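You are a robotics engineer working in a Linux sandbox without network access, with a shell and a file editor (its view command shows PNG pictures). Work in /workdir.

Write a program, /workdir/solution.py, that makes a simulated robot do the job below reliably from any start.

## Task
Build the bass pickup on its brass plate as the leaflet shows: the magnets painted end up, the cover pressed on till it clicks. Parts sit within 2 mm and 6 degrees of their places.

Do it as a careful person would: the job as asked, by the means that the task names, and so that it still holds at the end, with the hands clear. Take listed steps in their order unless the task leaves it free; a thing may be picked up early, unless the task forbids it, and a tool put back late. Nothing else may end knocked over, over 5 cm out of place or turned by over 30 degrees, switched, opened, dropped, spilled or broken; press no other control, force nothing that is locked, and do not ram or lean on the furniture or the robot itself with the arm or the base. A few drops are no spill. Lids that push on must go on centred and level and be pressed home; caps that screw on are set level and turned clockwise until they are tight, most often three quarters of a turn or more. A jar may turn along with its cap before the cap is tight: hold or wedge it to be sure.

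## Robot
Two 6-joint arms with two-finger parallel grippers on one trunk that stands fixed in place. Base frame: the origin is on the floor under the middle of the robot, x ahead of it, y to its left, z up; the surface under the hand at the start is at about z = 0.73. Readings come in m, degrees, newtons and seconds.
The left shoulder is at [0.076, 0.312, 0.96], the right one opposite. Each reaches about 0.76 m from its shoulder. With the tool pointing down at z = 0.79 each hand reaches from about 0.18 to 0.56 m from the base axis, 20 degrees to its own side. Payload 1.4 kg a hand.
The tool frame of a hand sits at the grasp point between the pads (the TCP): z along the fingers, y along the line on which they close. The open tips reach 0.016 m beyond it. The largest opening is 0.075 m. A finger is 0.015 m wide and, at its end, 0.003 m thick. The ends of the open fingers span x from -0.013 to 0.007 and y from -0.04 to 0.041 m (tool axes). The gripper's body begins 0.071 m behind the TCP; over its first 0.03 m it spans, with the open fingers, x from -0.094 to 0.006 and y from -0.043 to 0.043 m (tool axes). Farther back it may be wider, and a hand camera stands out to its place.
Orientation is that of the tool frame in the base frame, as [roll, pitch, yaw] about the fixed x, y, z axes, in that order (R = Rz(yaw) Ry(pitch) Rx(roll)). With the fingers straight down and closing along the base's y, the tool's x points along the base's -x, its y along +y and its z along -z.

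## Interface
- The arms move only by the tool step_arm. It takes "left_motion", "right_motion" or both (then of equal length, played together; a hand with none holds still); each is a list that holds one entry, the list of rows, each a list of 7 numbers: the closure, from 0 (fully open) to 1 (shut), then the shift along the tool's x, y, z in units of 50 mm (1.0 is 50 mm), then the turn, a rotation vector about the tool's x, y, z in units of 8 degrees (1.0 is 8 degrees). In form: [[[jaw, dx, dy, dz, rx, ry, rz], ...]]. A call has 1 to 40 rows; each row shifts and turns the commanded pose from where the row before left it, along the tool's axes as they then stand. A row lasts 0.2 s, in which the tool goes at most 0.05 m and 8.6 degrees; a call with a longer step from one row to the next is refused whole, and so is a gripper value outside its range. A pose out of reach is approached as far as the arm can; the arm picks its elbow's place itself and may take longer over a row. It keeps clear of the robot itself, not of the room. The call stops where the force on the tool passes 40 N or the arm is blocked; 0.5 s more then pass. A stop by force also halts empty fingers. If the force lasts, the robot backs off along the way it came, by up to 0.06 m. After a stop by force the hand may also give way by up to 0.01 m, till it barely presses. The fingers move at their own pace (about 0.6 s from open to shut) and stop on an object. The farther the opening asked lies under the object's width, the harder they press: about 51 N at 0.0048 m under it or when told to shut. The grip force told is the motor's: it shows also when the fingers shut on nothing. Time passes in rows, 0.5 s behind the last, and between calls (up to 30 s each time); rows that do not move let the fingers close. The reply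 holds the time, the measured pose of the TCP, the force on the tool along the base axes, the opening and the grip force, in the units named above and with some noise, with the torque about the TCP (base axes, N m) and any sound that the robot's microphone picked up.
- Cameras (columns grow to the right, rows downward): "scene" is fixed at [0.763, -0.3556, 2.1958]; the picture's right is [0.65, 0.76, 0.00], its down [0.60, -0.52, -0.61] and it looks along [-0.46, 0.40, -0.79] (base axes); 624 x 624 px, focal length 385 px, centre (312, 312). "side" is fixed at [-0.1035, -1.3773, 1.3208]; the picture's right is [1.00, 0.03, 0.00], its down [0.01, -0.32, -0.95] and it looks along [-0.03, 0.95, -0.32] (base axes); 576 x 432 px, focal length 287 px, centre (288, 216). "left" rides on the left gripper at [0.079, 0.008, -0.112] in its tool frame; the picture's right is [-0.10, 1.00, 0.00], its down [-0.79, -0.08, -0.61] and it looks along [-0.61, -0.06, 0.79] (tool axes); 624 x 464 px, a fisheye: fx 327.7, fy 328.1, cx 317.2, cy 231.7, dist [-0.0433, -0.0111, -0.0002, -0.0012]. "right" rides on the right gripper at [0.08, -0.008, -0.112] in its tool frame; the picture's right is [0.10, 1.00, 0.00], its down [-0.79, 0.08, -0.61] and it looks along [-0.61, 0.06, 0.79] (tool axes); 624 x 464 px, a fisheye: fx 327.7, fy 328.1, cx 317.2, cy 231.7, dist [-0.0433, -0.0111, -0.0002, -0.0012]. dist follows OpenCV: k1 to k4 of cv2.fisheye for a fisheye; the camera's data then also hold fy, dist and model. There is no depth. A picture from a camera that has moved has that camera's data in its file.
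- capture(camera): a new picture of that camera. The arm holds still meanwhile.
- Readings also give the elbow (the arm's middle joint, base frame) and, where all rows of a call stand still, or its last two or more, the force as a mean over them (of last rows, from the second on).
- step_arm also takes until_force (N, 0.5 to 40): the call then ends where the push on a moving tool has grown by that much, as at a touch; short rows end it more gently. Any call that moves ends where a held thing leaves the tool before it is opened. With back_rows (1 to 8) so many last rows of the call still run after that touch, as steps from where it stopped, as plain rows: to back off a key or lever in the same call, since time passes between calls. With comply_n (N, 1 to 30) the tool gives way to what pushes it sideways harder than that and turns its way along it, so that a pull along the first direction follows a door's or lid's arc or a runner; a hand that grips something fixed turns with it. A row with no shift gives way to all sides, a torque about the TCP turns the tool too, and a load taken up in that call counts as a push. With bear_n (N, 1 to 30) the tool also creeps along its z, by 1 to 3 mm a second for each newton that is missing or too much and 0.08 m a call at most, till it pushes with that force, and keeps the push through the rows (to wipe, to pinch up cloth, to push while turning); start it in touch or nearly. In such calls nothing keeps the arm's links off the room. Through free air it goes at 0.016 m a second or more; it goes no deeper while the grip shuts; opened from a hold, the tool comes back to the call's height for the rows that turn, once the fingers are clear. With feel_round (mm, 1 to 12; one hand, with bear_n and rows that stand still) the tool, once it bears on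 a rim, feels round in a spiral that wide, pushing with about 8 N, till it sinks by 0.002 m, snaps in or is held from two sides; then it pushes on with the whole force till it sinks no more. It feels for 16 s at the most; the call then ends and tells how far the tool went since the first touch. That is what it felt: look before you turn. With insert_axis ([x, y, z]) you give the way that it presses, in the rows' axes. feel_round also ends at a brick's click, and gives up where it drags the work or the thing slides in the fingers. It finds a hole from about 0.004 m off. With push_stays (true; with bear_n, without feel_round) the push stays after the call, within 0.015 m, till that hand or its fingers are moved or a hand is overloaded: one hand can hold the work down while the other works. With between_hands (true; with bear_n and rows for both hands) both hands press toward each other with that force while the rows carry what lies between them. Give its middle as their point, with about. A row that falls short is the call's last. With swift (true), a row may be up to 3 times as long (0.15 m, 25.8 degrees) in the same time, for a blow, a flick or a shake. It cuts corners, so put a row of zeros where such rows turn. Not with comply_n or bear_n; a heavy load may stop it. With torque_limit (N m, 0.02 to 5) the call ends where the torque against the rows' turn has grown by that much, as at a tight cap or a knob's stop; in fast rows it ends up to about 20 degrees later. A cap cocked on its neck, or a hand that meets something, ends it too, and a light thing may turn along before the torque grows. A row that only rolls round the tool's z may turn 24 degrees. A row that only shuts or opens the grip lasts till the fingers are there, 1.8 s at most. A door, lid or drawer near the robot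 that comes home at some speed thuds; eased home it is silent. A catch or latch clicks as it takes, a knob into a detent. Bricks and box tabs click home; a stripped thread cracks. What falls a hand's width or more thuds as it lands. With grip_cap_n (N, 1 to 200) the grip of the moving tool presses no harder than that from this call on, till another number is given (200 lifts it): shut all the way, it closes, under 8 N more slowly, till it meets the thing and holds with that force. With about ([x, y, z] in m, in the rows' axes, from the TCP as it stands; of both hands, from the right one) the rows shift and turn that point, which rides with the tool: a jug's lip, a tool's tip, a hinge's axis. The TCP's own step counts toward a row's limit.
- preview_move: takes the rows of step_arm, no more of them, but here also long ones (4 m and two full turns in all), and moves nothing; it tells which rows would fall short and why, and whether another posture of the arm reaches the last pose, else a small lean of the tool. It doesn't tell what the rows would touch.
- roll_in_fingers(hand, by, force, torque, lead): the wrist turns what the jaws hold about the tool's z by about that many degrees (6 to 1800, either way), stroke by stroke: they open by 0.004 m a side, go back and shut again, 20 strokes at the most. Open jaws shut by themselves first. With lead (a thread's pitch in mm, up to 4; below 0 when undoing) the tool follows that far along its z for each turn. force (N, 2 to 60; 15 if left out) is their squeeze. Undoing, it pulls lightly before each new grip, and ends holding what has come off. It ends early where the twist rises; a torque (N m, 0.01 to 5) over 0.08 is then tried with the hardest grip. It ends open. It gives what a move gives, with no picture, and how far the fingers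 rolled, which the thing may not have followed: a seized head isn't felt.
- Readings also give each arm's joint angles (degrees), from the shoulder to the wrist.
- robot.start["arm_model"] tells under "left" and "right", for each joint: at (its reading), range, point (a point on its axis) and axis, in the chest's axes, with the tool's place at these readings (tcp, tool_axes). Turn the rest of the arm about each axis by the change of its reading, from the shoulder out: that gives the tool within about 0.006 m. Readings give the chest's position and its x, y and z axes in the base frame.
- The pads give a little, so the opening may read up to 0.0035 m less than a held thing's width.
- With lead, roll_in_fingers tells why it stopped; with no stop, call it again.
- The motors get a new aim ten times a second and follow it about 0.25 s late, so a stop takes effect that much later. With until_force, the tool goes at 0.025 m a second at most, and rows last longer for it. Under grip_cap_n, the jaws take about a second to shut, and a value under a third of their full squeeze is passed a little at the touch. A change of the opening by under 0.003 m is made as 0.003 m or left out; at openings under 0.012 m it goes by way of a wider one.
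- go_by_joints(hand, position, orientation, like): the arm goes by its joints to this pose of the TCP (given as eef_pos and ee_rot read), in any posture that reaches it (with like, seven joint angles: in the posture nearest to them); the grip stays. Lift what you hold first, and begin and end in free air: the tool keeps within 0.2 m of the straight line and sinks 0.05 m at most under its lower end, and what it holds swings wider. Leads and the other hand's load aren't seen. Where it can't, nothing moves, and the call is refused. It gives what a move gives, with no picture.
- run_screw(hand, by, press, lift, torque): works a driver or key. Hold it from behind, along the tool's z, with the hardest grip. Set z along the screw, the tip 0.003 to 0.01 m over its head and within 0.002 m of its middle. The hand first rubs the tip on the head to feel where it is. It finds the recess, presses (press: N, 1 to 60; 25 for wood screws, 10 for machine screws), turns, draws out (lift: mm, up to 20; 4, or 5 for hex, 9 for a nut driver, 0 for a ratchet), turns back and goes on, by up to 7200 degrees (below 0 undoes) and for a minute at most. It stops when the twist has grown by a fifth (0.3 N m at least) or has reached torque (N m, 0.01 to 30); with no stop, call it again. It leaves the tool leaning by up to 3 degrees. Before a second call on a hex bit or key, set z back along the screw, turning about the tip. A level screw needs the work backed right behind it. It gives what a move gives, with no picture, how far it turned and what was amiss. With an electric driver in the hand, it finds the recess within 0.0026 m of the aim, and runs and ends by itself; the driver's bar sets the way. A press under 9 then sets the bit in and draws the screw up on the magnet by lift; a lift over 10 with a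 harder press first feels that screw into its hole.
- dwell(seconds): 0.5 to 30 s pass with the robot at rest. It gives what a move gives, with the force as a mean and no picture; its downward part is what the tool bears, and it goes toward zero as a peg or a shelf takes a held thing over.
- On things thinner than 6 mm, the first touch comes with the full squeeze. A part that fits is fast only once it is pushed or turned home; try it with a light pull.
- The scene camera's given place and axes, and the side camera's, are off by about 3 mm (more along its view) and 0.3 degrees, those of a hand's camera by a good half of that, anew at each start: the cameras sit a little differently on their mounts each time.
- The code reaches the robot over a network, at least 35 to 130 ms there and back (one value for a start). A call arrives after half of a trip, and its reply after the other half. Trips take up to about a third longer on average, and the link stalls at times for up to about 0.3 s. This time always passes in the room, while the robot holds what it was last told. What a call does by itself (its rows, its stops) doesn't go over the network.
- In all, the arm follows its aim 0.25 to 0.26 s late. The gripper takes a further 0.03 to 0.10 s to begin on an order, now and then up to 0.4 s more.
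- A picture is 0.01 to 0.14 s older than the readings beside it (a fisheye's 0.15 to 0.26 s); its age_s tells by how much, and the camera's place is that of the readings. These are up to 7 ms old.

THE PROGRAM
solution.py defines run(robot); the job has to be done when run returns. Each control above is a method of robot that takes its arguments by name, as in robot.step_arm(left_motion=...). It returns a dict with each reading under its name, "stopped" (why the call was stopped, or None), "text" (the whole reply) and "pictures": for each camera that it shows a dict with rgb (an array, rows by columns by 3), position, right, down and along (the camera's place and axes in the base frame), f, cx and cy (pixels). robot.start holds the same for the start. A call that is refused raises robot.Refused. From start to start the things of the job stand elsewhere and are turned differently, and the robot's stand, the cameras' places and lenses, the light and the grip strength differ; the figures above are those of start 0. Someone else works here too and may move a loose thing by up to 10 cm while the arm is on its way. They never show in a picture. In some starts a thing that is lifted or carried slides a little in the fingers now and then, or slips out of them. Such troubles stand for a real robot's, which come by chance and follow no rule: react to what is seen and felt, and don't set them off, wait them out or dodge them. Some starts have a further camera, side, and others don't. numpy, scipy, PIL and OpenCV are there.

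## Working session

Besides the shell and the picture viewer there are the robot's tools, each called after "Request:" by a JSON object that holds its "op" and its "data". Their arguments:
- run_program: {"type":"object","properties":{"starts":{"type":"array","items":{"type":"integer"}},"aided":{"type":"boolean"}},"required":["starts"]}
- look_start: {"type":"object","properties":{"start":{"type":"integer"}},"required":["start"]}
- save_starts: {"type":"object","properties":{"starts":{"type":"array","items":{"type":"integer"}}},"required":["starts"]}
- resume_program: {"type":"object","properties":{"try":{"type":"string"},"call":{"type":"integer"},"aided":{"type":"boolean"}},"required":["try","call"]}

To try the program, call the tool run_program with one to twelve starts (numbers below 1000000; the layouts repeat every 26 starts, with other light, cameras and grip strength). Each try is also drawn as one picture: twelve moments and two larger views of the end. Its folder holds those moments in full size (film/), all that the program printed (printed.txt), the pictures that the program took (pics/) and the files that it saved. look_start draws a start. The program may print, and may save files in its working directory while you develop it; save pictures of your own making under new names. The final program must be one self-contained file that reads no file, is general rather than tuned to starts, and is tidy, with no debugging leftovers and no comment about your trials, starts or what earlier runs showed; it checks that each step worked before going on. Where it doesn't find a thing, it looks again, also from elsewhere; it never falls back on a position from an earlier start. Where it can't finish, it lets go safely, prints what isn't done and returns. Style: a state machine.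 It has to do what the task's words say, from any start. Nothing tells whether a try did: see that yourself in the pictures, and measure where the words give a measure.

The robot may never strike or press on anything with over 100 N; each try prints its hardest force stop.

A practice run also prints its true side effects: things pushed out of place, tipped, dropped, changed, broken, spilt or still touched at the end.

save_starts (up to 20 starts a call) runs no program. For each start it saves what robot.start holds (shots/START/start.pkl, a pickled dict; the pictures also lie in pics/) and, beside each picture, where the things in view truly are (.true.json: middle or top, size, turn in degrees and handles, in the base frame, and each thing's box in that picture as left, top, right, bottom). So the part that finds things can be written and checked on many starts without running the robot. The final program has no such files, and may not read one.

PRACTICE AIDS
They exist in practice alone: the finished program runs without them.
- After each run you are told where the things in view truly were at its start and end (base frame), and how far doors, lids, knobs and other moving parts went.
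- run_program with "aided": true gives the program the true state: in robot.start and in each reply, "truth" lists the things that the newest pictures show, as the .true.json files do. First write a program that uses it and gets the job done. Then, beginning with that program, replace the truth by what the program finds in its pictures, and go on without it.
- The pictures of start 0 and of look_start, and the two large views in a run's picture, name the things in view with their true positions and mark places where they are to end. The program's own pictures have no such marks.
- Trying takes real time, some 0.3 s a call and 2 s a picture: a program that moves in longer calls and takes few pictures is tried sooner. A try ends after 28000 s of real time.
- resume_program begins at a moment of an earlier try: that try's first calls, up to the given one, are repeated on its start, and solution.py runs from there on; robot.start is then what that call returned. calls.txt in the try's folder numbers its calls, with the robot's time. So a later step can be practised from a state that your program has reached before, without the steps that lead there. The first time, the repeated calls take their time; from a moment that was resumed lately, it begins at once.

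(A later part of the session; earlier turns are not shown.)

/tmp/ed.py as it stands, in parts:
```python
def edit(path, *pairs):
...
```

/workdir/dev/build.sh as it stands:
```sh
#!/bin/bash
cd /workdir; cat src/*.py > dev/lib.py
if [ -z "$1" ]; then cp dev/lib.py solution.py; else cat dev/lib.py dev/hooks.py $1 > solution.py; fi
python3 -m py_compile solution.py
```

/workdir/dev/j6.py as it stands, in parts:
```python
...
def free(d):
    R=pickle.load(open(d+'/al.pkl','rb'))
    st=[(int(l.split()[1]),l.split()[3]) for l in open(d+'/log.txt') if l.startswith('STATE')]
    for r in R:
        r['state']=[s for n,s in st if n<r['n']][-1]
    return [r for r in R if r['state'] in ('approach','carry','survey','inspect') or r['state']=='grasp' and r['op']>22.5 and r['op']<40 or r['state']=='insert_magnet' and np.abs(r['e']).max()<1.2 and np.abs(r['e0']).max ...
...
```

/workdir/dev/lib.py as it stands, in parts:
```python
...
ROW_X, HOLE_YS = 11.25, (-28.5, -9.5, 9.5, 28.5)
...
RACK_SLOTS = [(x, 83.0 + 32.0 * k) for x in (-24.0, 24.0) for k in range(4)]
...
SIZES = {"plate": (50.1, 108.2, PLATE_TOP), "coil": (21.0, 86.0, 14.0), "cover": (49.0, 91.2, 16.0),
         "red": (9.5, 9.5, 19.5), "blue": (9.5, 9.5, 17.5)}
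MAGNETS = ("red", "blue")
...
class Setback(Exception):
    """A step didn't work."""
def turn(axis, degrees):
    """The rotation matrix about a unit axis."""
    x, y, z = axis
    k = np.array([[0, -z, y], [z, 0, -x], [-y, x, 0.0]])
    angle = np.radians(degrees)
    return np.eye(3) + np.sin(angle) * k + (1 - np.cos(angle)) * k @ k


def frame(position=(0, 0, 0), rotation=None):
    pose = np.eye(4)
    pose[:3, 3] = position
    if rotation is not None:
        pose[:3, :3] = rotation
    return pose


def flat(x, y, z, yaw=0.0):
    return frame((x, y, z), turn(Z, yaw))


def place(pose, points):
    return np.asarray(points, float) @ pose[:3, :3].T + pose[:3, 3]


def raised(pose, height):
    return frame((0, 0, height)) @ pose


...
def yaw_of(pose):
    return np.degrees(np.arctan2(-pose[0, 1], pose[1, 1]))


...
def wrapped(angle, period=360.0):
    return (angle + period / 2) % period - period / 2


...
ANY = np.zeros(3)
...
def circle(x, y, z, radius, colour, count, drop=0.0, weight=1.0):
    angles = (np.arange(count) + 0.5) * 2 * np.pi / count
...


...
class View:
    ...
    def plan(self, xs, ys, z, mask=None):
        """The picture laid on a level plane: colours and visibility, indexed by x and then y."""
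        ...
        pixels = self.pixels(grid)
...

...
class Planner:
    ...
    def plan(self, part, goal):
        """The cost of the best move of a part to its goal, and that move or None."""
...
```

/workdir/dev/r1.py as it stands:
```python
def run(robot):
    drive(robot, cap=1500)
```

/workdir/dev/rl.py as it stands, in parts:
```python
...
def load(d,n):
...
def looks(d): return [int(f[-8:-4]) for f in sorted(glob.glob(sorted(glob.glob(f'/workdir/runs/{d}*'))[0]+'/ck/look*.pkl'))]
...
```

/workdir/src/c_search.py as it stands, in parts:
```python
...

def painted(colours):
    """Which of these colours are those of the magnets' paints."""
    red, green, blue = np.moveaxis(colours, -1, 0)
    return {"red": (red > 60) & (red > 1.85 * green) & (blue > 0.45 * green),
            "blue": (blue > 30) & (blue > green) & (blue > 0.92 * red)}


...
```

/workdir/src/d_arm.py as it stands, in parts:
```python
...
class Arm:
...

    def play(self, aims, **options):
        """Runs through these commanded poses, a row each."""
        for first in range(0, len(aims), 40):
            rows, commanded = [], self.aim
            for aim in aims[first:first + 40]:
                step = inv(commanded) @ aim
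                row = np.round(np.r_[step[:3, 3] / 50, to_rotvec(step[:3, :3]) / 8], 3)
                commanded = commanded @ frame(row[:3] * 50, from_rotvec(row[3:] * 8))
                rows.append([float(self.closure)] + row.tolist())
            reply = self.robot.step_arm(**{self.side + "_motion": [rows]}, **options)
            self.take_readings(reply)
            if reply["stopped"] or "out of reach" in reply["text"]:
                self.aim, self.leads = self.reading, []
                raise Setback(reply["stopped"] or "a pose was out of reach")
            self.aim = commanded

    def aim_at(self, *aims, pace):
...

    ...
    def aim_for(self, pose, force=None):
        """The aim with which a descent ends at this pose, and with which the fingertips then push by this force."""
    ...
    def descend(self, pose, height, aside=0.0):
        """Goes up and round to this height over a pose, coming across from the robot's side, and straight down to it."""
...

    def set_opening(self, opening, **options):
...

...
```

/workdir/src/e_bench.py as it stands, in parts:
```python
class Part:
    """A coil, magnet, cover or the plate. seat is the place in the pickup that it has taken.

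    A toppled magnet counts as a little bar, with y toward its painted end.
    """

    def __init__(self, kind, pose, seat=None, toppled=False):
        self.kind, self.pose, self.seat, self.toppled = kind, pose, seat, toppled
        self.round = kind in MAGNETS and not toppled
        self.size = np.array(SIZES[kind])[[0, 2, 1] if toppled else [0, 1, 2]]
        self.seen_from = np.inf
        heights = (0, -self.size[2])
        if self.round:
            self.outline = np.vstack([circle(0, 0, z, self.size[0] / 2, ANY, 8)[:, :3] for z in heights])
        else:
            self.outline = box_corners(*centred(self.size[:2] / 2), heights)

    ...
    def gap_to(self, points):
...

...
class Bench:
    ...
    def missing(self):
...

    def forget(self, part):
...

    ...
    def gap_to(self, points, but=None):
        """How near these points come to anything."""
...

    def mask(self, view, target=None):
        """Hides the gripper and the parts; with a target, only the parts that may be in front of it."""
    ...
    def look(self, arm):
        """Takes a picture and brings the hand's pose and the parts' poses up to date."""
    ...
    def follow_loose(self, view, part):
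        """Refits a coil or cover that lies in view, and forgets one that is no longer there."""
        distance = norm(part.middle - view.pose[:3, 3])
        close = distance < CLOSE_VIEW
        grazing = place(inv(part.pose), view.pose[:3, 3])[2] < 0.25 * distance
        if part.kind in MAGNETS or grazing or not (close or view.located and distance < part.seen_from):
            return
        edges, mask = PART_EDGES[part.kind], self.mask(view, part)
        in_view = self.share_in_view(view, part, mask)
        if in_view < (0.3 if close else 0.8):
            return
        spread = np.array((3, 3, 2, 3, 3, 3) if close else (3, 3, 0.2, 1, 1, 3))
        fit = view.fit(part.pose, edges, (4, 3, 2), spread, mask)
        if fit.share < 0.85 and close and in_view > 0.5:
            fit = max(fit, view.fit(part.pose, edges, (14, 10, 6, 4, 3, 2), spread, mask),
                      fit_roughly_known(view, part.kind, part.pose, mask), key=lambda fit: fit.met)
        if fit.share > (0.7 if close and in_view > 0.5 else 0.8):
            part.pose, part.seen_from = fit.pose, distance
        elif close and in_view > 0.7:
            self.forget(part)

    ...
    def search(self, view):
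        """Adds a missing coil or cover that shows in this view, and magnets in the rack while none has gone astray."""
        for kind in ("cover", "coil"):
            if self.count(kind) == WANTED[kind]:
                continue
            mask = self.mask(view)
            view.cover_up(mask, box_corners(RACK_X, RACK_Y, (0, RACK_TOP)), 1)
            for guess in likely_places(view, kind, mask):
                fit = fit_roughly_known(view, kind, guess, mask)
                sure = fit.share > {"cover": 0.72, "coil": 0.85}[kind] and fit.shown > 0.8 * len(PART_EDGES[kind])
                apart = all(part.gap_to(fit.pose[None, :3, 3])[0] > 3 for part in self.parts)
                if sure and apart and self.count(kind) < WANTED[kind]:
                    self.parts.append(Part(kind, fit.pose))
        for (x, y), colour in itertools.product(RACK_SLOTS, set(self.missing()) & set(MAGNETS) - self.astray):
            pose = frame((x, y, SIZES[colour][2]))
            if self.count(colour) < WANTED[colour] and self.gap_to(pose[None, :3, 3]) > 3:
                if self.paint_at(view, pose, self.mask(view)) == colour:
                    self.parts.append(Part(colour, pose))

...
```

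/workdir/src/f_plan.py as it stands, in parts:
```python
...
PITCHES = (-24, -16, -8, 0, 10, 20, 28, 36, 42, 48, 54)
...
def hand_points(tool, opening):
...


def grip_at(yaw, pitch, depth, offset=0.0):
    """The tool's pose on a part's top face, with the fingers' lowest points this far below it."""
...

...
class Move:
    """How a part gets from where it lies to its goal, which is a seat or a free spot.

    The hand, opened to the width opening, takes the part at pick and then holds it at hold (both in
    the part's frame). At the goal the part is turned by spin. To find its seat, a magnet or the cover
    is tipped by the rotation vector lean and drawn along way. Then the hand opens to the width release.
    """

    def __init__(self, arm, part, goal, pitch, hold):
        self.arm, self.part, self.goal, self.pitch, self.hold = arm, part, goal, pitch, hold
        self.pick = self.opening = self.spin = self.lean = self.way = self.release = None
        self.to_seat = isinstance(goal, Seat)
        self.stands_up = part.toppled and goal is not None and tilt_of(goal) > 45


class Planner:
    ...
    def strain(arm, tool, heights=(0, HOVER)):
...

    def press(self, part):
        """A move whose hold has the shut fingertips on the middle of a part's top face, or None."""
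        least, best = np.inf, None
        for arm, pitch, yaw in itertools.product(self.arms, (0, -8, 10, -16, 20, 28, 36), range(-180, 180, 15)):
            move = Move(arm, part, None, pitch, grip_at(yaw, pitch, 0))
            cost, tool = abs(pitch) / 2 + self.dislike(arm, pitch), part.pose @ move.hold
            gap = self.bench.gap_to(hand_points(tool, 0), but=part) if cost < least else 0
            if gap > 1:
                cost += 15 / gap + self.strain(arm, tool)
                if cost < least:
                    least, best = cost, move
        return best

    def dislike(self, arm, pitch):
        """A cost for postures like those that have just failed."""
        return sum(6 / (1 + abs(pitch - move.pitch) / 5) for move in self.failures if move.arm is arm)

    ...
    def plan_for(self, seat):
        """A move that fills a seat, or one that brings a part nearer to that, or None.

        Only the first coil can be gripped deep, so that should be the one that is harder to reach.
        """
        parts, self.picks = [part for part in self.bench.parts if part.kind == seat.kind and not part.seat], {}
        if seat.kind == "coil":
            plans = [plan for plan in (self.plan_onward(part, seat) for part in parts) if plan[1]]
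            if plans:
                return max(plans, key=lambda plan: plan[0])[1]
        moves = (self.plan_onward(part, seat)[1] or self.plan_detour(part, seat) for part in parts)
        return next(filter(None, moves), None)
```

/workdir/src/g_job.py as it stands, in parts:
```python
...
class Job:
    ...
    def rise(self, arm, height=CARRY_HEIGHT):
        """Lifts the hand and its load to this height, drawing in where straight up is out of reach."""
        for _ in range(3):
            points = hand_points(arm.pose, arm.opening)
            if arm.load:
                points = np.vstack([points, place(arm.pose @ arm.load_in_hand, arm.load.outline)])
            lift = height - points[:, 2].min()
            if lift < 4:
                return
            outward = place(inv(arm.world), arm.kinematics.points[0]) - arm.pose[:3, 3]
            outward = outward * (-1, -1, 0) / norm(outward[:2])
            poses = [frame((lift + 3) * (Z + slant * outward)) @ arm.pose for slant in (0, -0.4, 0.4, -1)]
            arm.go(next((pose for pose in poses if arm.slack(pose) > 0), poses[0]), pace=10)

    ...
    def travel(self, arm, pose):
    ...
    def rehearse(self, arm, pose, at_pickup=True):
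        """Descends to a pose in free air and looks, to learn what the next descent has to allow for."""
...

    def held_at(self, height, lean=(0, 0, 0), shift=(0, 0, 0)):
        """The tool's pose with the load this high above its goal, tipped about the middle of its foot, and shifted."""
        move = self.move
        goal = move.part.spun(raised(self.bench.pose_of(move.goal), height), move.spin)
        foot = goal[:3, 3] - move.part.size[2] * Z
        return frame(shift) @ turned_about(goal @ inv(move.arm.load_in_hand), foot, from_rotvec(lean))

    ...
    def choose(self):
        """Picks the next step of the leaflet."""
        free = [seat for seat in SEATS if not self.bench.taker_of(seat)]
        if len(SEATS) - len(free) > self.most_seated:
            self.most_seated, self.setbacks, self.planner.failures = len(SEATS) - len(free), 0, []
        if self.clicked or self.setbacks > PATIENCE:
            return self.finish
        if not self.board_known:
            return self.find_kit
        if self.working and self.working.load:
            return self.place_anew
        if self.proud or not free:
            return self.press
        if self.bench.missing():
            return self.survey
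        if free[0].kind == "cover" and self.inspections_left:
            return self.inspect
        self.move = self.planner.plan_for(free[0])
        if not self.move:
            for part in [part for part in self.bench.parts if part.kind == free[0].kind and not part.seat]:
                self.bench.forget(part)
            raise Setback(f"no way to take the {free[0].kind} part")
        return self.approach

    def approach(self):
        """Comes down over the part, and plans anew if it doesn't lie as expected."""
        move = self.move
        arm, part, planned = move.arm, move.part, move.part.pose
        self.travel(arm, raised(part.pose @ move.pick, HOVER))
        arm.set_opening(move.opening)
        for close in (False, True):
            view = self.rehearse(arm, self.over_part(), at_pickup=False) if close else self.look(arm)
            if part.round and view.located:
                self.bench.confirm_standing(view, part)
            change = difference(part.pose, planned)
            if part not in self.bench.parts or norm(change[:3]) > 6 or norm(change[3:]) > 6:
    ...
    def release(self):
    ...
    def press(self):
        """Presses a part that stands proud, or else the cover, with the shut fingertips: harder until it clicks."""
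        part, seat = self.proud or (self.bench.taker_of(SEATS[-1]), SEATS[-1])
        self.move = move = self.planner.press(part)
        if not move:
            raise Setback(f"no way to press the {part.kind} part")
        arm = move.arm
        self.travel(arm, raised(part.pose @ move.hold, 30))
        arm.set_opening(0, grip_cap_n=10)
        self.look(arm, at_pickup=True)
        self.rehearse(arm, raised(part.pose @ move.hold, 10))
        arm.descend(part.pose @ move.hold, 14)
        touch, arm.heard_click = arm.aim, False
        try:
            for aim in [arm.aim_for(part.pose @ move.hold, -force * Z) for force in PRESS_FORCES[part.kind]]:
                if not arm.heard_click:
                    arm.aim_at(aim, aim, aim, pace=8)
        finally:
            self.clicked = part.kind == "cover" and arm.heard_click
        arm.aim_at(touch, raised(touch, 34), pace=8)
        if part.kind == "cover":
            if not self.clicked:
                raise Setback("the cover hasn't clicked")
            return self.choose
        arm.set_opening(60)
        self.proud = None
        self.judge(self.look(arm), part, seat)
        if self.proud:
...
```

```bash
cd /workdir; for d in runs/025_*; do echo "== $d"; grep -E "STATE.*(recover|survey|set_down|find_kit|place_anew)|STRAY|DROPPED|TRUTH|Error|TEXT|LOST|GONE" $d/log.txt | cut -c1-170 | head -24; done
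```

```text
== runs/025_start55
STATE 6 t7 find_kit 
  TRUTH moved pickup kit board [ 500. -100.  738.] [ 498. -101.  738.]
  TRUTH moved black pickup cover [ 417. -268.  747.] [ 416. -271.  747.]
   TEXT 376 None ['heard: snap']
== runs/025_start56
STATE 6 t7 find_kit 
   TEXT 393 None ['heard: snap']
== runs/025_start57
STATE 6 t7 find_kit 
   TEXT 397 None ['heard: snap']
== runs/025_start60
STATE 6 t7 find_kit 
 look 250 l LOST corr [0.  0.  0.1 0.  0.  0. ] op 8.3 board:123/168,120/168  
   TEXT 380 None ['heard: snap']
== runs/025_start62
STATE 6 t6 find_kit 
STATE 13 t18 survey 
   TEXT 390 None ['heard: snap']
== runs/025_start63
STATE 6 t8 find_kit 
  TRUTH moved pickup kit board [550.   0. 738.] [548.   1. 738.]
   TEXT 379 stopped in row 10 (left hand): the arm was blocked (hand on something outside); the commanded pose is now the measured one ['heard: snap', 'stopped in row 10 
STATE 379 t594 recover !! 1 stopped in row 10 (left hand): the arm was blocked (hand on something outside); the commanded pose is now the measured one
== runs/025_start64
STATE 6 t7 find_kit 
  TRUTH moved black pickup cover [500.  51. 751.] [499.  51. 754.]
  TRUTH moved black pickup cover [499.  51. 754.] [500.  51. 751.]
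   TEXT 393 None ['heard: snap']
== runs/025_start65
STATE 6 t7 find_kit 
   TEXT 385 None ['heard: snap']
== runs/025_start67
STATE 6 t7 find_kit 
  TRUTH moved black pickup cover [ 472. -177.  747.] [ 471. -175.  747.]
   TEXT 371 None ['heard: snap']
== runs/025_start69
STATE 6 t8 find_kit 
STATE 13 t20 survey 
STATE 55 t92 recover !! 1 a coil is off its pins
  TRUTH moved pickup kit board [550.   0. 738.] [548.   1. 738.]
  TRUTH moved black pickup cover [549.   2. 751.] [548.   2. 753.]
  TRUTH moved black pickup cover [548.   2. 753.] [549.   2. 751.]
   TEXT 438 stopped in row 10 (right hand): the arm was blocked (hand on something outside); the commanded pose is now the measured one ['heard: snap', 'stopped in row 10
STATE 438 t664 recover !! 1 stopped in row 10 (right hand): the arm was blocked (hand on something outside); the commanded pose is now the measured one
== runs/025_start70
STATE 6 t7 find_kit 
STATE 13 t19 survey 
  TRUTH moved black pickup cover [ 442. -227.  745.] [ 442. -225.  745.]
  TRUTH moved pickup kit board [500.   0. 738.] [500.   3. 738.]
   TEXT 405 None ['heard: snap']
== runs/025_start71
STATE 6 t7 find_kit 
STATE 13 t19 survey 
   TEXT 407 None ['heard: snap']
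```

```bash
cd /workdir && for f in runs/01[4-9]*/log.txt runs/020*/log.txt; do if grep -qE "slipped|left the tool|leaves|lost" $f; then echo "== $f"; grep -nE -B4 "slipped|left the tool|leaves" $f | cut -c1-200 | head -24; fi; done; cat runs/025_start69/calls.txt | head -8; ls runs/025_start69
```

```text
== runs/018_start4/log.txt
39- look 64 l ok corr [ 0.34  0.75  0.38 -0.04 -0.08  0.14] op 20.6 board:144/146,148/150 coil:115/124  
40-  DEPTH 3.2 of 3.0
41-STATE 65 t87 carry 
42- look 68 l ok corr [-0.3  -0.96 -0.41  0.1   0.08 -0.14] op 20.6 board:159/163,159/162 coil:99/124,99/124 load coil(-111.6 99.7 53.8 y35.5 t7.8) [-2.56  0.03 15.78] 
43:   TEXT 69 stopped in row 23 (left hand): the held thing left the tool; the commanded pose is now the measured one ['stopped in row 23 (left hand): the held thing left the tool; the commanded pose 
44:STATE 69 t95 recover !! 1 stopped in row 23 (left hand): the held thing left the tool; the commanded pose is now the measured one
== runs/018_start9/log.txt
43-  DEPTH 2.1 of 3.0
44-STATE 64 t88 carry 
45- look 67 r ok corr [-0.3  -0.76 -0.58 -0.14  0.05 -0.12] op 20.6 board:43/44,43/44 coil:98/125,99/125 load coil(81.0 -187.0 49.1 y29.4 t1.2) [-2.98  0.06 16.73] 
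46- look 70 r ok corr [ 0.11  1.24  0.16  0.08 -0.12  0.09] op 0.0 board:279/285,279/285 coil:5/76,17/74,90/90 plate:15/40 load coil(-9.7 1.2 48.9 y-179.8 t0.7) [-2.98  0.06 16.73] 
47:STATE 70 t100 recover !! 1 the coil part slipped out
48-STATE 70 t100 choose 
49-  parts plate(0.1 -0.0 2.6 y-0.1 t0.0) cover(-51.9 -135.1 16.3 y3.0 t0.1) coil(11.7 0.1 16.6 y0.0 t0.0)* leaflet 167.9 magnets 8
50-STATE 70 t100 survey 
51:   TEXT 71 stopped in row 1 (right hand): the held thing left the tool; the commanded pose is now the measured one ['stopped in row 1 (right hand): the held thing left the tool; the commanded pose 
52:STATE 71 t101 recover !! 2 stopped in row 1 (right hand): the held thing left the tool; the commanded pose is now the measured one
== runs/019_start9/log.txt
12-STATE 24 t36 grasp 
13- look 27 r ok corr [ 0.51 -0.55  0.06  0.11 -0.02 -0.09] op 21.0 board:112/112,112/112 cover:157/187,..14..,70/186 coil:116/123,152/152  
14-  DEPTH 8.4 of 8.5
15-STATE 28 t41 carry 
16:   TEXT 29 stopped in row 3 (right hand): the held thing left the tool; the commanded pose is now the measured one ['stopped in row 3 (right hand): the held thing left the tool; the commanded pose 
17:STATE 29 t43 recover !! 1 stopped in row 3 (right hand): the held thing left the tool; the commanded pose is now the measured one
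== runs/020_start4/log.txt
178- look 249 l ok corr [ 0.24  0.32 -0.15 -0.01  0.04  0.06] op 8.1 board:103/137,104/137  
179-  DEPTH 8.2 of 8.5
180-STATE 250 t335 carry 
181- look 253 l ok corr [ 0.07 -0.75 -0.17  0.02  0.09 -0.07] op 8.1 board:111/146,112/146 held:8/14,7/14 load blue(-25.3 179.9 51.7 y0.0 t0.4) [-1.32  0.   10.78] 
182:   TEXT 254 stopped in row 20 (left hand): the held thing left the tool; the commanded pose is now the measured one ['stopped in row 20 (left hand): the held thing left the tool; the commanded pos
183:STATE 254 t342 recover !! 1 stopped in row 20 (left hand): the held thing left the tool; the commanded pose is now the measured one
== runs/020_start40/log.txt
13- look 26 l ok corr [-0.21  0.37 -0.41 -0.    0.02 -0.12] op 21.0 board:72/73,72/73 coil:116/123 cover:195/204  
14-  DEPTH 10.6 of 8.5
15-STATE 27 t44 carry 
16- look 30 l ok corr [-0.29 -0.51  0.28  0.16 -0.02  0.13] op 21.0 board:83/83,83/83 coil:106/123 load coil(-145.0 -133.5 48.7 y-15.6 t2.1) [0.69 0.07 9.22] 
17:   TEXT 31 stopped in row 4 (left hand): the held thing left the tool; the commanded pose is now the measured one ['stopped in row 4 (left hand): the held thing left the tool; the commanded pose is
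18:STATE 31 t49 recover !! 1 stopped in row 4 (left hand): the held thing left the tool; the commanded pose is now the measured one
== runs/020_start9/log.txt
107-  MISS [ 0.18  0.23  1.07  0.25 -0.29  0.05] lead [-1.79 -3.33 -2.33]
108-STATE 149 t220 grasp 
109- look 152 r ok corr [ 0.02  0.14 -0.04  0.05 -0.03  0.06] op 8.2 board:264/273,264/273 coil:52/53  
110-  DEPTH 6.5 of 8.5
111:   TEXT 153 stopped in row 5 (right hand): the held thing left the tool; the commanded pose is now the measured one ['stopped in row 5 (right hand): the held thing left the tool; the commanded pos
112:STATE 153 t224 recover !! 1 stopped in row 5 (right hand): the held thing left the tool; the commanded pose is now the measured one
--
297-   TEXT 391 None ['heard: snap']
298-  FORCE 391 [ 2.2  2.1 24.8] [-65.82 -22.16 -78.13  -2.56  14.04  -0.99]
299-STATE 392 t591 choose 
300-  parts plate(-0.4 -0.4 2.6 y0.2 t0.0) cover(-0.4 -0.4 18.6 y0.2 t0.0)* coil(-11.9 -0.5 16.6 y0.2 t0.0)* coil(10.5 -0.8 16.6 y0.1 t0.0)* leaflet 168.6 magnets 8
301:STATE 392 t591 finish !! 0 stopped in row 5 (right hand): the held thing left the tool; the commanded pose is now the measured one
1 2.6 s step_arm
2 5.1 s step_arm
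3 6.2 s dwell
4 6.3 s capture
5 7.5 s dwell
6 7.6 s capture
7 10.4 s step_arm
8 11.6 s dwell
calls.txt
ck
film
film.png
log.txt
moves.pkl
ov
pics
printed.txt
solution.py
```

View /workdir/runs/025_start69/film.png

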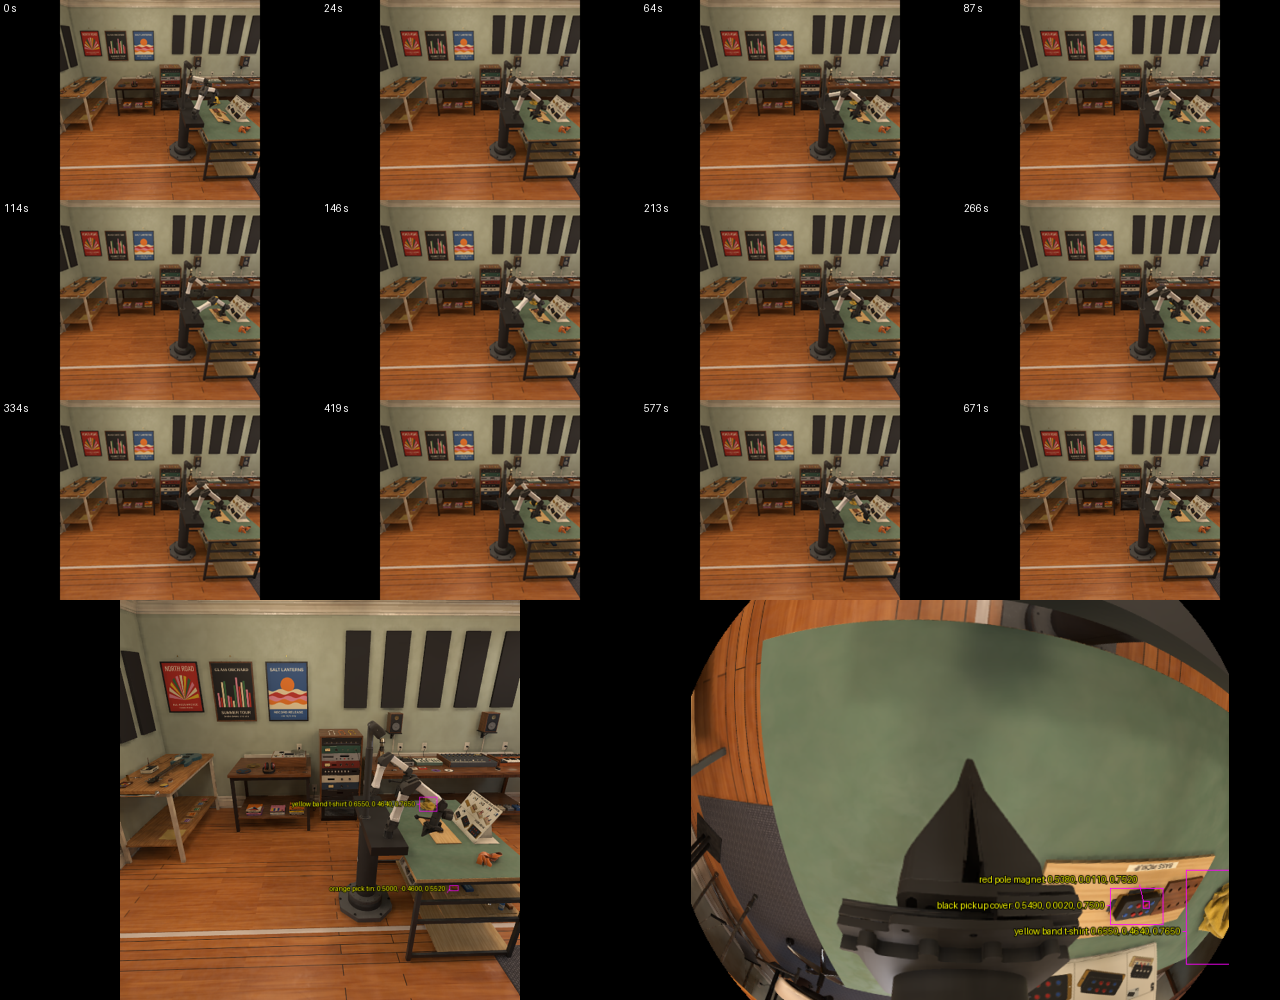

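```bash
cd /workdir && cat dev/rl.py dev/t15.py; ls runs/018_start4/ck | grep look | tr '\n' ' '; sed -n 44,70p runs/018_start4/log.txt | cut -c1-200
```

```text
"""replay looks offline"""
import sys,pickle,glob,time,os; sys.path.insert(0,'/workdir/dev')
import lib
from lib import *
np.set_printoptions(precision=2,suppress=True,linewidth=200)
_h=open('/workdir/dev/hooks.py').read()
exec(_h[_h.index('def nm('):_h.index('_picture = Arm')]); exec(_h[_h.index('def overlay'):_h.index('_look = Bench')])
def load(d,n):
    d=sorted(glob.glob(f'/workdir/runs/{d}*'))[0]
    pre,pic,reading,joints,opening=pickle.load(open(f'{d}/ck/look{int(n):04d}.pkl','rb'))
    b,ad=pickle.loads(pre); a=Arm.__new__(Arm); a.__dict__.update(ad); a.reading,a.joints,a.opening=reading,joints,opening; a.picture=lambda:pic
    b.__dict__.setdefault('astray',set())
    for p in b.parts+[b.plate]:
        p.__dict__.setdefault('toppled',False); p.__dict__.setdefault('round',p.kind in MAGNETS)
    return b,a,pic,d
def looks(d): return [int(f[-8:-4]) for f in sorted(glob.glob(sorted(glob.glob(f'/workdir/runs/{d}*'))[0]+'/ck/look*.pkl'))]
if __name__=='__main__':
    for n in sys.argv[2:] or looks(sys.argv[1]):
        b,a,pic,d=load(sys.argv[1],n); before=a.pose; n0=list(b.parts); t=time.time()
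        v=b.look(a); last={}
        for k,f in v.fits: last.setdefault(k,[]).append('%d/%d'%(f.met,f.shown))
        print(n,a.side[0],v.located,difference(a.pose,before),' '.join(k+':'+','.join(x if len(x)<4 else x[:1]+['..%d..'%len(x)]+x[-1:]) for k,x in last.items() if k!='?'),['GONE '+nm(p) for p in n0 if p not in b.parts] or '',nm(a.load) if a.load else '','%.1fs'%(time.time()-t))
        overlay(b,v,pic['rgb'],f'{d}/ov/{int(n):04d}.jpg')
import sys; sys.path.insert(0,'/workdir/dev')
from rl import *
kind=sys.argv[1]; run=sys.argv[2]
for n in sys.argv[3:]:
    b,a,pic,d=load(run,n); v=b.look(a)
    mask=b.mask(v); v.cover_up(mask, box_corners(RACK_X, RACK_Y, (0, RACK_TOP)), 1); t=time.time()
    for g in likely_places(v,kind,mask):
        f=fit_roughly_known(v,kind,g,mask); print(n,g[:2,3],'%.0f'%yaw_of(g),'->',nm(Part(kind,f.pose)),f.met,f.shown,'d%.0f'%norm(f.pose[:3,3]-v.pose[:3,3]))
    n0=len(b.parts); b.search(v); print('  found',[nm(p) for p in b.parts[n0:]],'%.1fs'%(time.time()-t)); overlay(b,v,pic['rgb'],f'{d}/ov/{int(n):04d}.jpg')
look0018.pkl look0021.pkl look0024.pkl look0027.pkl look0031.pkl look0034.pkl look0037.pkl look0040.pkl look0044.pkl look0050.pkl look0053.pkl look0056.pkl look0059.pkl look0064.pkl look0068.pkl look0073.pkl look0077.pkl look0081.pkl look0085.pkl look0089.pkl look0093.pkl look0097.pkl look0101.pkl look0106.pkl look0110.pkl look0114.pkl look0119.pkl look0124.pkl look0129.pkl look0134.pkl look0139.pkl look0144.pkl look0149.pkl look0153.pkl look0157.pkl look0161.pkl look0165.pkl look0169.pkl look0173.pkl look0177.pkl look0182.pkl look0186.pkl look0190.pkl look0195.pkl look0200.pkl look0205.pkl look0210.pkl look0215.pkl look0220.pkl look0225.pkl look0229.pkl look0233.pkl look0237.pkl look0241.pkl look0245.pkl look0249.pkl look0253.pkl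 look0258.pkl look0262.pkl look0266.pkl look0271.pkl look0276.pkl look0281.pkl look0286.pkl look0291.pkl look0296.pkl STATE 69 t95 recover !! 1 stopped in row 23 (left hand): the held thing left the tool; the commanded pose is now the measured one
STATE 69 t95 choose 
  parts plate(0.4 0.1 2.6 y0.2 t0.0) cover(-52.1 -135.1 15.8 y2.8 t0.7) coil(11.5 -0.1 16.6 y0.2 t0.0)* leaflet 179.9 magnets 8
STATE 69 t95 survey 
 look 73 l ok corr [ 3.01  2.7  -1.06  0.49  0.23  0.06] op 75.1 board:231/289,..5..,295/299 plate:72/78 coil:151/152  
 look 77 l ok corr [ 0.43  0.08  0.07 -0.05 -0.02  0.14] op 75.1 board:297/302,298/302 coil:143/152  
 look 81 l ok corr [ 2.08  1.1   0.38 -0.11 -0.16  0.09] op 75.1 board:288/292,303/308  
 look 85 l ok corr [-1.08  0.83 -1.63  0.05  0.7  -0.08] op 75.1 board:207/213,204/208 coil:152/152  
 look 89 l ok corr [-0.26 -2.68  1.14 -0.08 -0.15 -0.08] op 75.1 board:213/225,212/225  
 look 93 l ok corr [ 0.51  0.99 -0.23  0.04 -0.01  0.04] op 75.1 board:236/247,235/247  
 look 97 l ok corr [ 1.57  0.53  0.93 -0.3   0.2   0.03] op 75.1 board:174/213,..82..,176/218  
 look 101 l ok corr [-1.62  4.62  1.32  0.2  -0.23  0.17] op 75.1 board:126/217,..82..,192/213  
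 look 106 r ok corr [-0.07  0.62 -1.79  0.49 -0.24 -0.19] op 74.8 board:245/264,245/266 cover:163/188  
 look 110 r ok corr [-0.86  0.75  0.96  0.03 -0.1   0.06] op 74.8 board:75/75,75/75  
 look 114 r ok corr [-0.2   1.38  0.39  0.07  0.03 -0.1 ] op 74.8 board:353/386,..82..,356/385 cover:142/153  
 look 119 l ok corr [ 0.   -0.19  0.67 -0.21 -0.26 -0.11] op 75.1 board:171/192,..82..,177/199  
 look 124 r ok corr [ 3.76 -0.57  2.18  0.21 -0.31 -0.07] op 74.8 board:80/217,..4..,215/221  
 look 129 l ok corr [ 0.07 -0.56  0.54  0.14  0.01  0.03] op 75.1 board:85/96,..82..,86/97  
 look 134 r ok corr [-1.32  1.96  0.42  0.14  0.2   0.01] op 74.8 board:41/41,41/41  
 look 139 l ok corr [-1.98 -1.77 -2.39  0.46  0.07 -0.01] op 75.1 board:60/67,..82..,59/67  
 look 144 r ok corr [-1.66 -4.18 -0.65  0.41 -0.06 -0.29] op 74.8 board:68/69,72/72  
STATE 144 t236 recover !! 4 not found: coil
STATE 144 t236 choose 
  parts plate(0.3 -0.1 2.6 y0.2 t0.0) cover(-52.2 -134.3 15.0 y3.0 t0.3) coil(11.5 0.3 16.6 y0.2 t0.0)* leaflet 179.9 magnets 8
STATE 144 t236 survey 
 look 149 l ok corr [ 1.24  1.95  1.1  -0.33 -0.09  0.16] op 75.1 board:292/296,294/298 coil:151/152  
 look 153 l ok corr [ 0.16 -0.22 -0.05 -0.03  0.03 -0.06] op 75.1 board:298/302,298/302 coil:151/152  
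```

```bash
cd /workdir && cat > dev/t17.py <<'E'
import sys; sys.path.insert(0,'/workdir/dev')
from rl import *
def strips(view, mask):
    xs, ys = np.arange(-220.0, 200), np.arange(-330.0, 330)
    colours, seen = view.plan(xs, ys, 18.0, mask)
    red, green, blue = np.moveaxis(colours, -1, 0)
    copper = (seen & (red > 1.8 * green) & (blue < 0.45 * green) & (red > 50)).astype(np.uint8)
    copper = cv2.morphologyEx(copper, cv2.MORPH_CLOSE, np.ones((3, 3)))
    for contour in cv2.findContours(copper, cv2.RETR_EXTERNAL, cv2.CHAIN_APPROX_SIMPLE)[0]:
        (j, i), sides, angle = cv2.minAreaRect(contour)
        if max(sides) > 40:
            pose = flat(xs[0] + i, ys[0] + j, 21, -angle + 90 * (sides[1] > sides[0]))
            eye = place(inv(pose), view.pose[:3, 3])
            yield pose, sorted(sides), np.degrees(np.arctan2(abs(eye[0]), eye[2])), norm(eye), cv2.contourArea(contour) / np.prod(sides)
run=sys.argv[1]; drop=len(sys.argv)>2 and sys.argv[2]=='drop'
for n in looks(run)[:int(sys.argv[3]) if len(sys.argv)>3 else 999]:
    b,a,pic,d=load(run,n)
    if a.load: continue
    v=b.look(a)
    if not v.located: continue
    if drop: b.parts=[p for p in b.parts if p.kind!='coil' or p.seat]
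    for pose,sides,ang,dist,fill in strips(v,b.mask(v)): print(n,pose[:2,3],'yaw %.0f'%wrapped(yaw_of(pose),180),np.array(sides),'across %.0f d %.0f fill %.2f'%(ang,dist,fill))
E
dev/build.sh dev/r1.py; python3 dev/t17.py 018_start4 no 34; echo; for r in 025_start55 025_start63 025_start69 025_start62; do python3 dev/t17.py $r drop 14; done
```

```text
73 [-52.85  11.36] yaw -12 [ 9.06 81.58] across 9 d 209 fill 0.87
77 [-53.05  11.42] yaw -12 [ 8.9  81.58] across 12 d 216 fill 0.84
81 [-51.91  11.17] yaw -12 [ 9.06 81.22] across 11 d 213 fill 0.86
85 [ 127.5 -315.5] yaw -90 [29. 47.] across 68 d 455 fill 0.52
106 [10.51 52.51] yaw -89 [ 1.95 45.03] across 46 d 319 fill 0.49
114 [-55.45   0.97] yaw -7 [12.16 97.86] across 18 d 297 fill 0.46
124 [-53.69   0.99] yaw -16 [11.74 89.13] across 16 d 321 fill 0.56
139 [ 162.82 -304.81] yaw 24 [27.81 57.6 ] across 45 d 596 fill 0.52
149 [-52.78  11.45] yaw -12 [ 9.06 81.74] across 8 d 214 fill 0.86
153 [-53.13  11.43] yaw -11 [ 8.88 81.58] across 12 d 218 fill 0.86

17 [ 188.35 -301.77] yaw 27 [19.18 59.97] across 28 d 522 fill 0.57
17 [ 142.77 -294.21] yaw 21 [37.57 86.84] across 19 d 500 fill 0.62
17 [ 106.  -301.5] yaw 0 [30. 57.] across 50 d 498 fill 0.41
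20 [ 139.47 -278.41] yaw 22 [ 34.73 117.73] across 30 d 478 fill 0.74
20 [  94.18 -287.71] yaw 14 [32.5  95.07] across 17 d 476 fill 0.58
23 [ 136.1 -266.3] yaw 18 [ 32.26 139.77] across 12 d 465 fill 0.65
23 [  91.37 -276.68] yaw 15 [ 32.38 118.92] across 30 d 465 fill 0.58
26 [ 182.92 -270.  ] yaw 25 [ 23.75 111.54] across 24 d 485 fill 0.52
26 [ 136.68 -264.11] yaw 20 [ 33.74 144.47] across 21 d 464 fill 0.65
26 [  92.61 -280.87] yaw 16 [ 34.08 111.67] across 36 d 469 fill 0.59
49 [ 187.05 -279.01] yaw 24 [ 25.09 102.86] across 21 d 475 fill 0.54
49 [ 139.32 -272.75] yaw 20 [ 34.6  127.21] across 29 d 453 fill 0.65
49 [ 100.85 -283.41] yaw 14 [ 19.89 100.65] across 24 d 455 fill 0.67
18 [-83.95  74.36] yaw -8 [ 14.67 127.47] across 60 d 399 fill 0.70
21 [-78.59  52.87] yaw -5 [ 15.89 149.73] across 67 d 362 fill 0.71
24 [-74.85  37.44] yaw -3 [ 16.56 170.66] across 69 d 350 fill 0.69
27 [-73.66  32.95] yaw -2 [ 16.52 173.71] across 70 d 345 fill 0.69
44 [-76.39  87.84] yaw -6 [ 16.95 119.44] across 65 d 256 fill 0.76
50 [ 128. -310.] yaw -90 [40. 72.] across 71 d 582 fill 0.60
53 [ 182.15 -313.78] yaw 21 [23.17 42.52] across 40 d 596 fill 0.63
53 [ 124.5 -305.5] yaw -90 [49. 75.] across 73 d 560 fill 0.60
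56 [ 181.63 -313.79] yaw 27 [23.33 44.75] across 24 d 592 fill 0.65
56 [ 124. -304.] yaw -90 [52. 78.] across 74 d 555 fill 0.60
56 [-52.5 166.5] yaw 0 [ 1. 49.] across 31 d 158 fill 0.40
56 [-52.5 110.5] yaw 0 [ 1. 51.] across 31 d 169 fill 0.14
59 [ 180.7 -314.9] yaw 27 [24.6  43.38] across 26 d 592 fill 0.62
59 [ 124. -304.] yaw -90 [52. 78.] across 74 d 555 fill 0.62
64 [ 180.75 -312.43] yaw 30 [27.16 48.62] across 14 d 591 fill 0.58
64 [ 124.  -303.5] yaw -90 [53. 78.] across 74 d 555 fill 0.61
64 [-52.5 170.5] yaw 0 [ 1. 41.] across 31 d 156 fill 0.73
64 [-52.5 119. ] yaw 0 [ 1. 42.] across 31 d 164 fill 0.07
18 [92.85 38.18] yaw 32 [ 8.31 84.19] across 42 d 315 fill 0.83
23 [ 105.5 -300. ] yaw 0 [29. 60.] across 46 d 498 fill 0.40
23 [-19.18 -87.1 ] yaw 55 [25.94 81.05] across 69 d 285 fill 0.72
26 [  97.36 -291.63] yaw 1 [19.78 77.14] across 45 d 476 fill 0.48
26 [-17.73 -82.15] yaw 56 [28.9  80.59] across 72 d 266 fill 0.74
29 [  87.2  -301.18] yaw 6 [ 4.69 58.31] across 24 d 484 fill 0.56
29 [-16.91 -70.39] yaw 56 [35.24 77.76] across 76 d 253 fill 0.74
32 [  92.71 -284.87] yaw 8 [17.76 93.05] across 15 d 469 fill 0.60
32 [-16.63 -69.45] yaw 56 [35.75 77.88] across 77 d 252 fill 0.75
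55 [ 179.81 -270.56] yaw 26 [25.19 66.64] across 26 d 461 fill 0.46
55 [ 139.93 -276.61] yaw 21 [ 34.75 120.55] across 27 d 454 fill 0.62
55 [ -3. -89.] yaw 0 [22. 46.] across 11 d 250 fill 0.65
18 [ -47.92 -212.94] yaw 87 [ 5.2  76.16] across 9 d 205 fill 0.77
28 [ 117.  -319.5] yaw -90 [21. 60.] across 64 d 247 fill 0.43
31 [ 117.5 -319. ] yaw -90 [22. 65.] across 64 d 246 fill 0.41
```

```bash
cd /workdir && python3 - <<'E'
import sys; sys.path.insert(0,'/workdir/dev'); from ed import edit
edit('src/c_search.py',("def painted(colours):",'''def toppled_coil(view, mask):
    """The pose of a coil that lies on its side, told by the strip of its winding seen from above, or None."""
    xs, ys = np.arange(-220.0, 200), np.arange(-330.0, 330)
    colours, seen = view.plan(xs, ys, 18.0, mask)
    red, green, blue = np.moveaxis(colours, -1, 0)
    copper = (seen & (red > 50) & (red > 1.8 * green) & (blue < 0.45 * green)).astype(np.uint8)
    copper = cv2.morphologyEx(copper, cv2.MORPH_CLOSE, np.ones((3, 3)))
    for contour in cv2.findContours(copper, cv2.RETR_EXTERNAL, cv2.CHAIN_APPROX_SIMPLE)[0]:
        (j, i), sides, angle = cv2.minAreaRect(contour)
        pose = flat(xs[0] + i, ys[0] + j, SIZES["coil"][0], 90 * (sides[1] > sides[0]) - angle)
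        eye = place(inv(pose), view.pose[:3, 3])
        if 7.5 < min(sides) < 13 and 70 < max(sides) < 92 and abs(eye[0]) < 0.55 * eye[2] and norm(eye) < 280:
            return pose
    return None


def painted(colours):'''))
edit('src/e_bench.py',
("    A toppled magnet counts as a little bar, with y toward its painted end.\n","    A toppled coil lies on its side. A toppled magnet counts as a little bar, with y toward its painted end.\n"),
("self.size = np.array(SIZES[kind])[[0, 2, 1] if toppled else [0, 1, 2]]","self.size = np.array(SIZES[kind])[[0, 1, 2] if not toppled else [0, 2, 1] if kind in MAGNETS else [2, 1, 0]]"),
("        if part.kind in MAGNETS or grazing or not","        if part.round or part.toppled or grazing or not"),
("""        for (x, y), colour in itertools.product(RACK_SLOTS""","""        pose = toppled_coil(view, self.mask(view)) if "coil" in self.missing() else None
        if pose is not None:
            coil, sight = Part("coil", pose, toppled=True), pose[:3, 3] - view.pose[:3, 3]
            coil.pose = frame(-sight / sight[2] * self.gap_to(place(pose, coil.outline))) @ pose
            self.parts.append(coil)
        for (x, y), colour in itertools.product(RACK_SLOTS"""))
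edit('src/f_plan.py',
(("    def press(self, part):","    def dislike(self"),'''    def plan_touch(self, part, offset=0.0):
        """The cost of putting the shut fingertips on a part's top face, this far along it, and that move or None."""
        least, best, spot = np.inf, None, frame(place(part.pose, offset * Y))
        for pitch, arm, yaw in itertools.product(sorted(PITCHES, key=abs), self.arms, range(-180, 180, 15)):
            cost, tool = abs(pitch) / 2 + self.dislike(arm, pitch), spot @ grip_at(yaw, pitch, 0)
            gap = self.bench.gap_to(hand_points(tool, 0), but=part) if cost < least else 0
            if gap > 1:
                cost += 15 / gap + self.strain(arm, tool)
                if cost < least:
                    least, best = cost, Move(arm, part, None, pitch, inv(part.pose) @ tool)
        return least, best

    def plan_drag(self, part):
        """A move that draws a coil or cover along way: over, if it has toppled, or else by one end toward the arm."""
        offsets = (0,) if part.toppled else (-30, 30)
        (_, move), offset = min(((self.plan_touch(part, offset), offset) for offset in offsets), key=lambda plan: plan[0][0])
        if move:
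            inward = -move.arm.outward_at(part.pose @ move.hold)
            ways = [40 * turn(Z, angle) @ inward for angle in (0, 35, -35, 70, -70)]
            if part.toppled:
                ways = [25 * side * part.pose[:3, 0] for side in (1, -1)][::(-1) ** len(self.failures)]
            drawn = np.vstack([circle(0, y, -part.size[2] / 2, 10, ANY, 8)[:, :3] for y in ((offset,) if offset else HOLE_YS)])
            move.way = max(ways, key=lambda way: min(self.bench.gap_to(place(part.pose, drawn) + way, but=part), 2))
        return move

'''),
("""        if seat.kind == "coil":
            plans = [plan""","""        if seat.kind == "coil":
            if any(part.toppled for part in parts):
                return self.plan_drag(next(part for part in parts if part.toppled))
            plans = [plan"""),
("        return next(filter(None, moves), None)\n","        return next(filter(None, moves), None) or (None if seat.kind in MAGNETS else self.plan_drag(parts[0]))\n"),
("    is tipped by the rotation vector lean and drawn along way. Then the hand opens to the width release.\n","    is tipped by the rotation vector lean and drawn along way. Then the hand opens to the width release.\n    In a move with no goal, the shut fingertips rest on the part at hold, to press it or drag it along way.\n"))
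edit('src/d_arm.py',("    def play(self, aims, **options):",'''    def outward_at(self, pose):
        """The level direction away from the shoulder."""
        outward = (pose[:3, 3] - place(inv(self.world), self.kinematics.points[0])) * (1, 1, 0)
        return outward / norm(outward)

    def play(self, aims, **options):'''))
edit('src/g_job.py',
("""            outward = place(inv(arm.world), arm.kinematics.points[0]) - arm.pose[:3, 3]
            outward = outward * (-1, -1, 0) / norm(outward[:2])
""","            outward = arm.outward_at(arm.pose)\n"),
("    def held_at(self, height",'''    def touch(self, at_pickup):
        """Puts the shut fingertips on the part, and gives the tool's pose there."""
        arm, part, hold = self.move.arm, self.move.part, self.move.hold
        self.travel(arm, raised(part.pose @ hold, 30))
        arm.set_opening(0, grip_cap_n=10)
        self.look(arm, at_pickup)
        self.rehearse(arm, raised(part.pose @ hold, 10), at_pickup)
        arm.descend(part.pose @ hold, 14)
        return part.pose @ hold

    def held_at(self, height'''),
("""            raise Setback(f"no way to take the {free[0].kind} part")
        return self.approach
""",'''            raise Setback(f"no way to take the {free[0].kind} part")
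        return self.drag if self.move.goal is None else self.approach

    def drag(self):
        """Draws a part along under the fingertips, after which it has to be found again."""
        arm, part, way = self.move.arm, self.move.part, self.move.way
        tool = self.touch(at_pickup=False)
        self.bench.forget(part)
        self.planner.failures.append(self.move)
        self.setbacks += 1
        arm.aim_at(arm.aim_for(tool, -2 * Z), arm.aim_for(frame(way) @ tool, way / norm(way) - 2 * Z), pace=3)
        self.rise(arm)
        return self.choose
'''),
(("        self.move = move = self.planner.press(part)","        try:\n            for aim in [arm.aim_for(part.pose"),'''        self.move = self.planner.plan_touch(part)[1]
        if not self.move:
            raise Setback(f"no way to press the {part.kind} part")
        arm, tool = self.move.arm, self.touch(at_pickup=True)
        resting, arm.heard_click = arm.aim, False
'''),
("arm.aim_for(part.pose @ move.hold, -force * Z)","arm.aim_for(tool, -force * Z)"),
("arm.aim_at(touch, raised(touch, 34), pace=8)","arm.aim_at(resting, raised(resting, 34), pace=8)"))
E
cat dev/ed.py; grep -n "outward" src/*.py; sed -n '/def press/,/def recover/p' src/g_job.py; sed -n '/def plan_touch/,/def beside_a/p' src/f_plan.py
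```

```text
def edit(path, *pairs):
    s = open(path).read()
    for a, b in pairs:
        if isinstance(a, tuple):
            i = s.index(a[0]); j = s.index(a[1], i + 1) if a[1] else len(s)
            s = s[:i] + b + s[j:]
        else:
            assert s.count(a) == 1, (s.count(a), a)
            s = s.replace(a, b)
    open(path, 'w').write(s)
src/d_arm.py:44:            outward, way = pose[:2, 3] - self.points[0, :2], np.sign(self.axes[0, 2])
src/d_arm.py:45:            bearing = np.degrees(np.arctan2(outward[1], outward[0]))
src/d_arm.py:110:        self.outward = 1 if side == "left" else -1
src/d_arm.py:169:    def outward_at(self, pose):
src/d_arm.py:171:        outward = (pose[:3, 3] - place(inv(self.world), self.kinematics.points[0])) * (1, 1, 0)
src/d_arm.py:172:        return outward / norm(outward)
src/d_arm.py:237:        beside = frame(-8 * self.outward * across / norm(across) - aside * X) @ over
src/f_plan.py:99:            inward = -move.arm.outward_at(part.pose @ move.hold)
src/g_job.py:64:            outward = arm.outward_at(arm.pose)
src/g_job.py:65:            poses = [frame((lift + 3) * (Z + slant * outward)) @ arm.pose for slant in (0, -0.4, 0.4, -1)]
src/g_job.py:70:        arm.swing_to(frame((280, arm.outward * 340, 890), hand_axes(0, -10)), self.bench.leaflet)
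src/g_job.py:126:            arm.swing_to(frame((280, arm.outward * 340, 890), hand_axes(0, -10)))
src/g_job.py:129:                arm.swing_to(frame((380, arm.outward * 240, 900), hand_axes(0, 0)))
src/g_job.py:141:                arm.swing_to(frame((x, arm.outward * y, z), hand_axes(0, pitch)))
    def press(self):
        """Presses a part that stands proud, or else the cover, with the shut fingertips: harder until it clicks."""
        part, seat = self.proud or (self.bench.taker_of(SEATS[-1]), SEATS[-1])
        self.move = self.planner.plan_touch(part)[1]
        if not self.move:
            raise Setback(f"no way to press the {part.kind} part")
        arm, tool = self.move.arm, self.touch(at_pickup=True)
        resting, arm.heard_click = arm.aim, False
        try:
            for aim in [arm.aim_for(tool, -force * Z) for force in PRESS_FORCES[part.kind]]:
                if not arm.heard_click:
                    arm.aim_at(aim, aim, aim, pace=8)
        finally:
            self.clicked = part.kind == "cover" and arm.heard_click
        arm.aim_at(resting, raised(resting, 34), pace=8)
        if part.kind == "cover":
            if not self.clicked:
                raise Setback("the cover hasn't clicked")
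            return self.choose
        arm.set_opening(60)
        self.proud = None
        self.judge(self.look(arm), part, seat)
        if self.proud:
            self.proud = None
            raise Setback(f"the {part.kind} part isn't home")
        return self.choose

    def recover(self):
    def plan_touch(self, part, offset=0.0):
        """The cost of putting the shut fingertips on a part's top face, this far along it, and that move or None."""
        least, best, spot = np.inf, None, frame(place(part.pose, offset * Y))
        for pitch, arm, yaw in itertools.product(sorted(PITCHES, key=abs), self.arms, range(-180, 180, 15)):
            cost, tool = abs(pitch) / 2 + self.dislike(arm, pitch), spot @ grip_at(yaw, pitch, 0)
            gap = self.bench.gap_to(hand_points(tool, 0), but=part) if cost < least else 0
            if gap > 1:
                cost += 15 / gap + self.strain(arm, tool)
                if cost < least:
                    least, best = cost, Move(arm, part, None, pitch, inv(part.pose) @ tool)
        return least, best

    def plan_drag(self, part):
        """A move that draws a coil or cover along way: over, if it has toppled, or else by one end toward the arm."""
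        offsets = (0,) if part.toppled else (-30, 30)
        (_, move), offset = min(((self.plan_touch(part, offset), offset) for offset in offsets), key=lambda plan: plan[0][0])
        if move:
            inward = -move.arm.outward_at(part.pose @ move.hold)
            ways = [40 * turn(Z, angle) @ inward for angle in (0, 35, -35, 70, -70)]
            if part.toppled:
                ways = [25 * side * part.pose[:3, 0] for side in (1, -1)][::(-1) ** len(self.failures)]
            drawn = np.vstack([circle(0, y, -part.size[2] / 2, 10, ANY, 8)[:, :3] for y in ((offset,) if offset else HOLE_YS)])
            move.way = max(ways, key=lambda way: min(self.bench.gap_to(place(part.pose, drawn) + way, but=part), 2))
        return move

    def dislike(self, arm, pitch):
        """A cost for postures like those that have just failed."""
        return sum(6 / (1 + abs(pitch - move.pitch) / 5) for move in self.failures if move.arm is arm)

    def beside_a_coil(self, part, goal):
```

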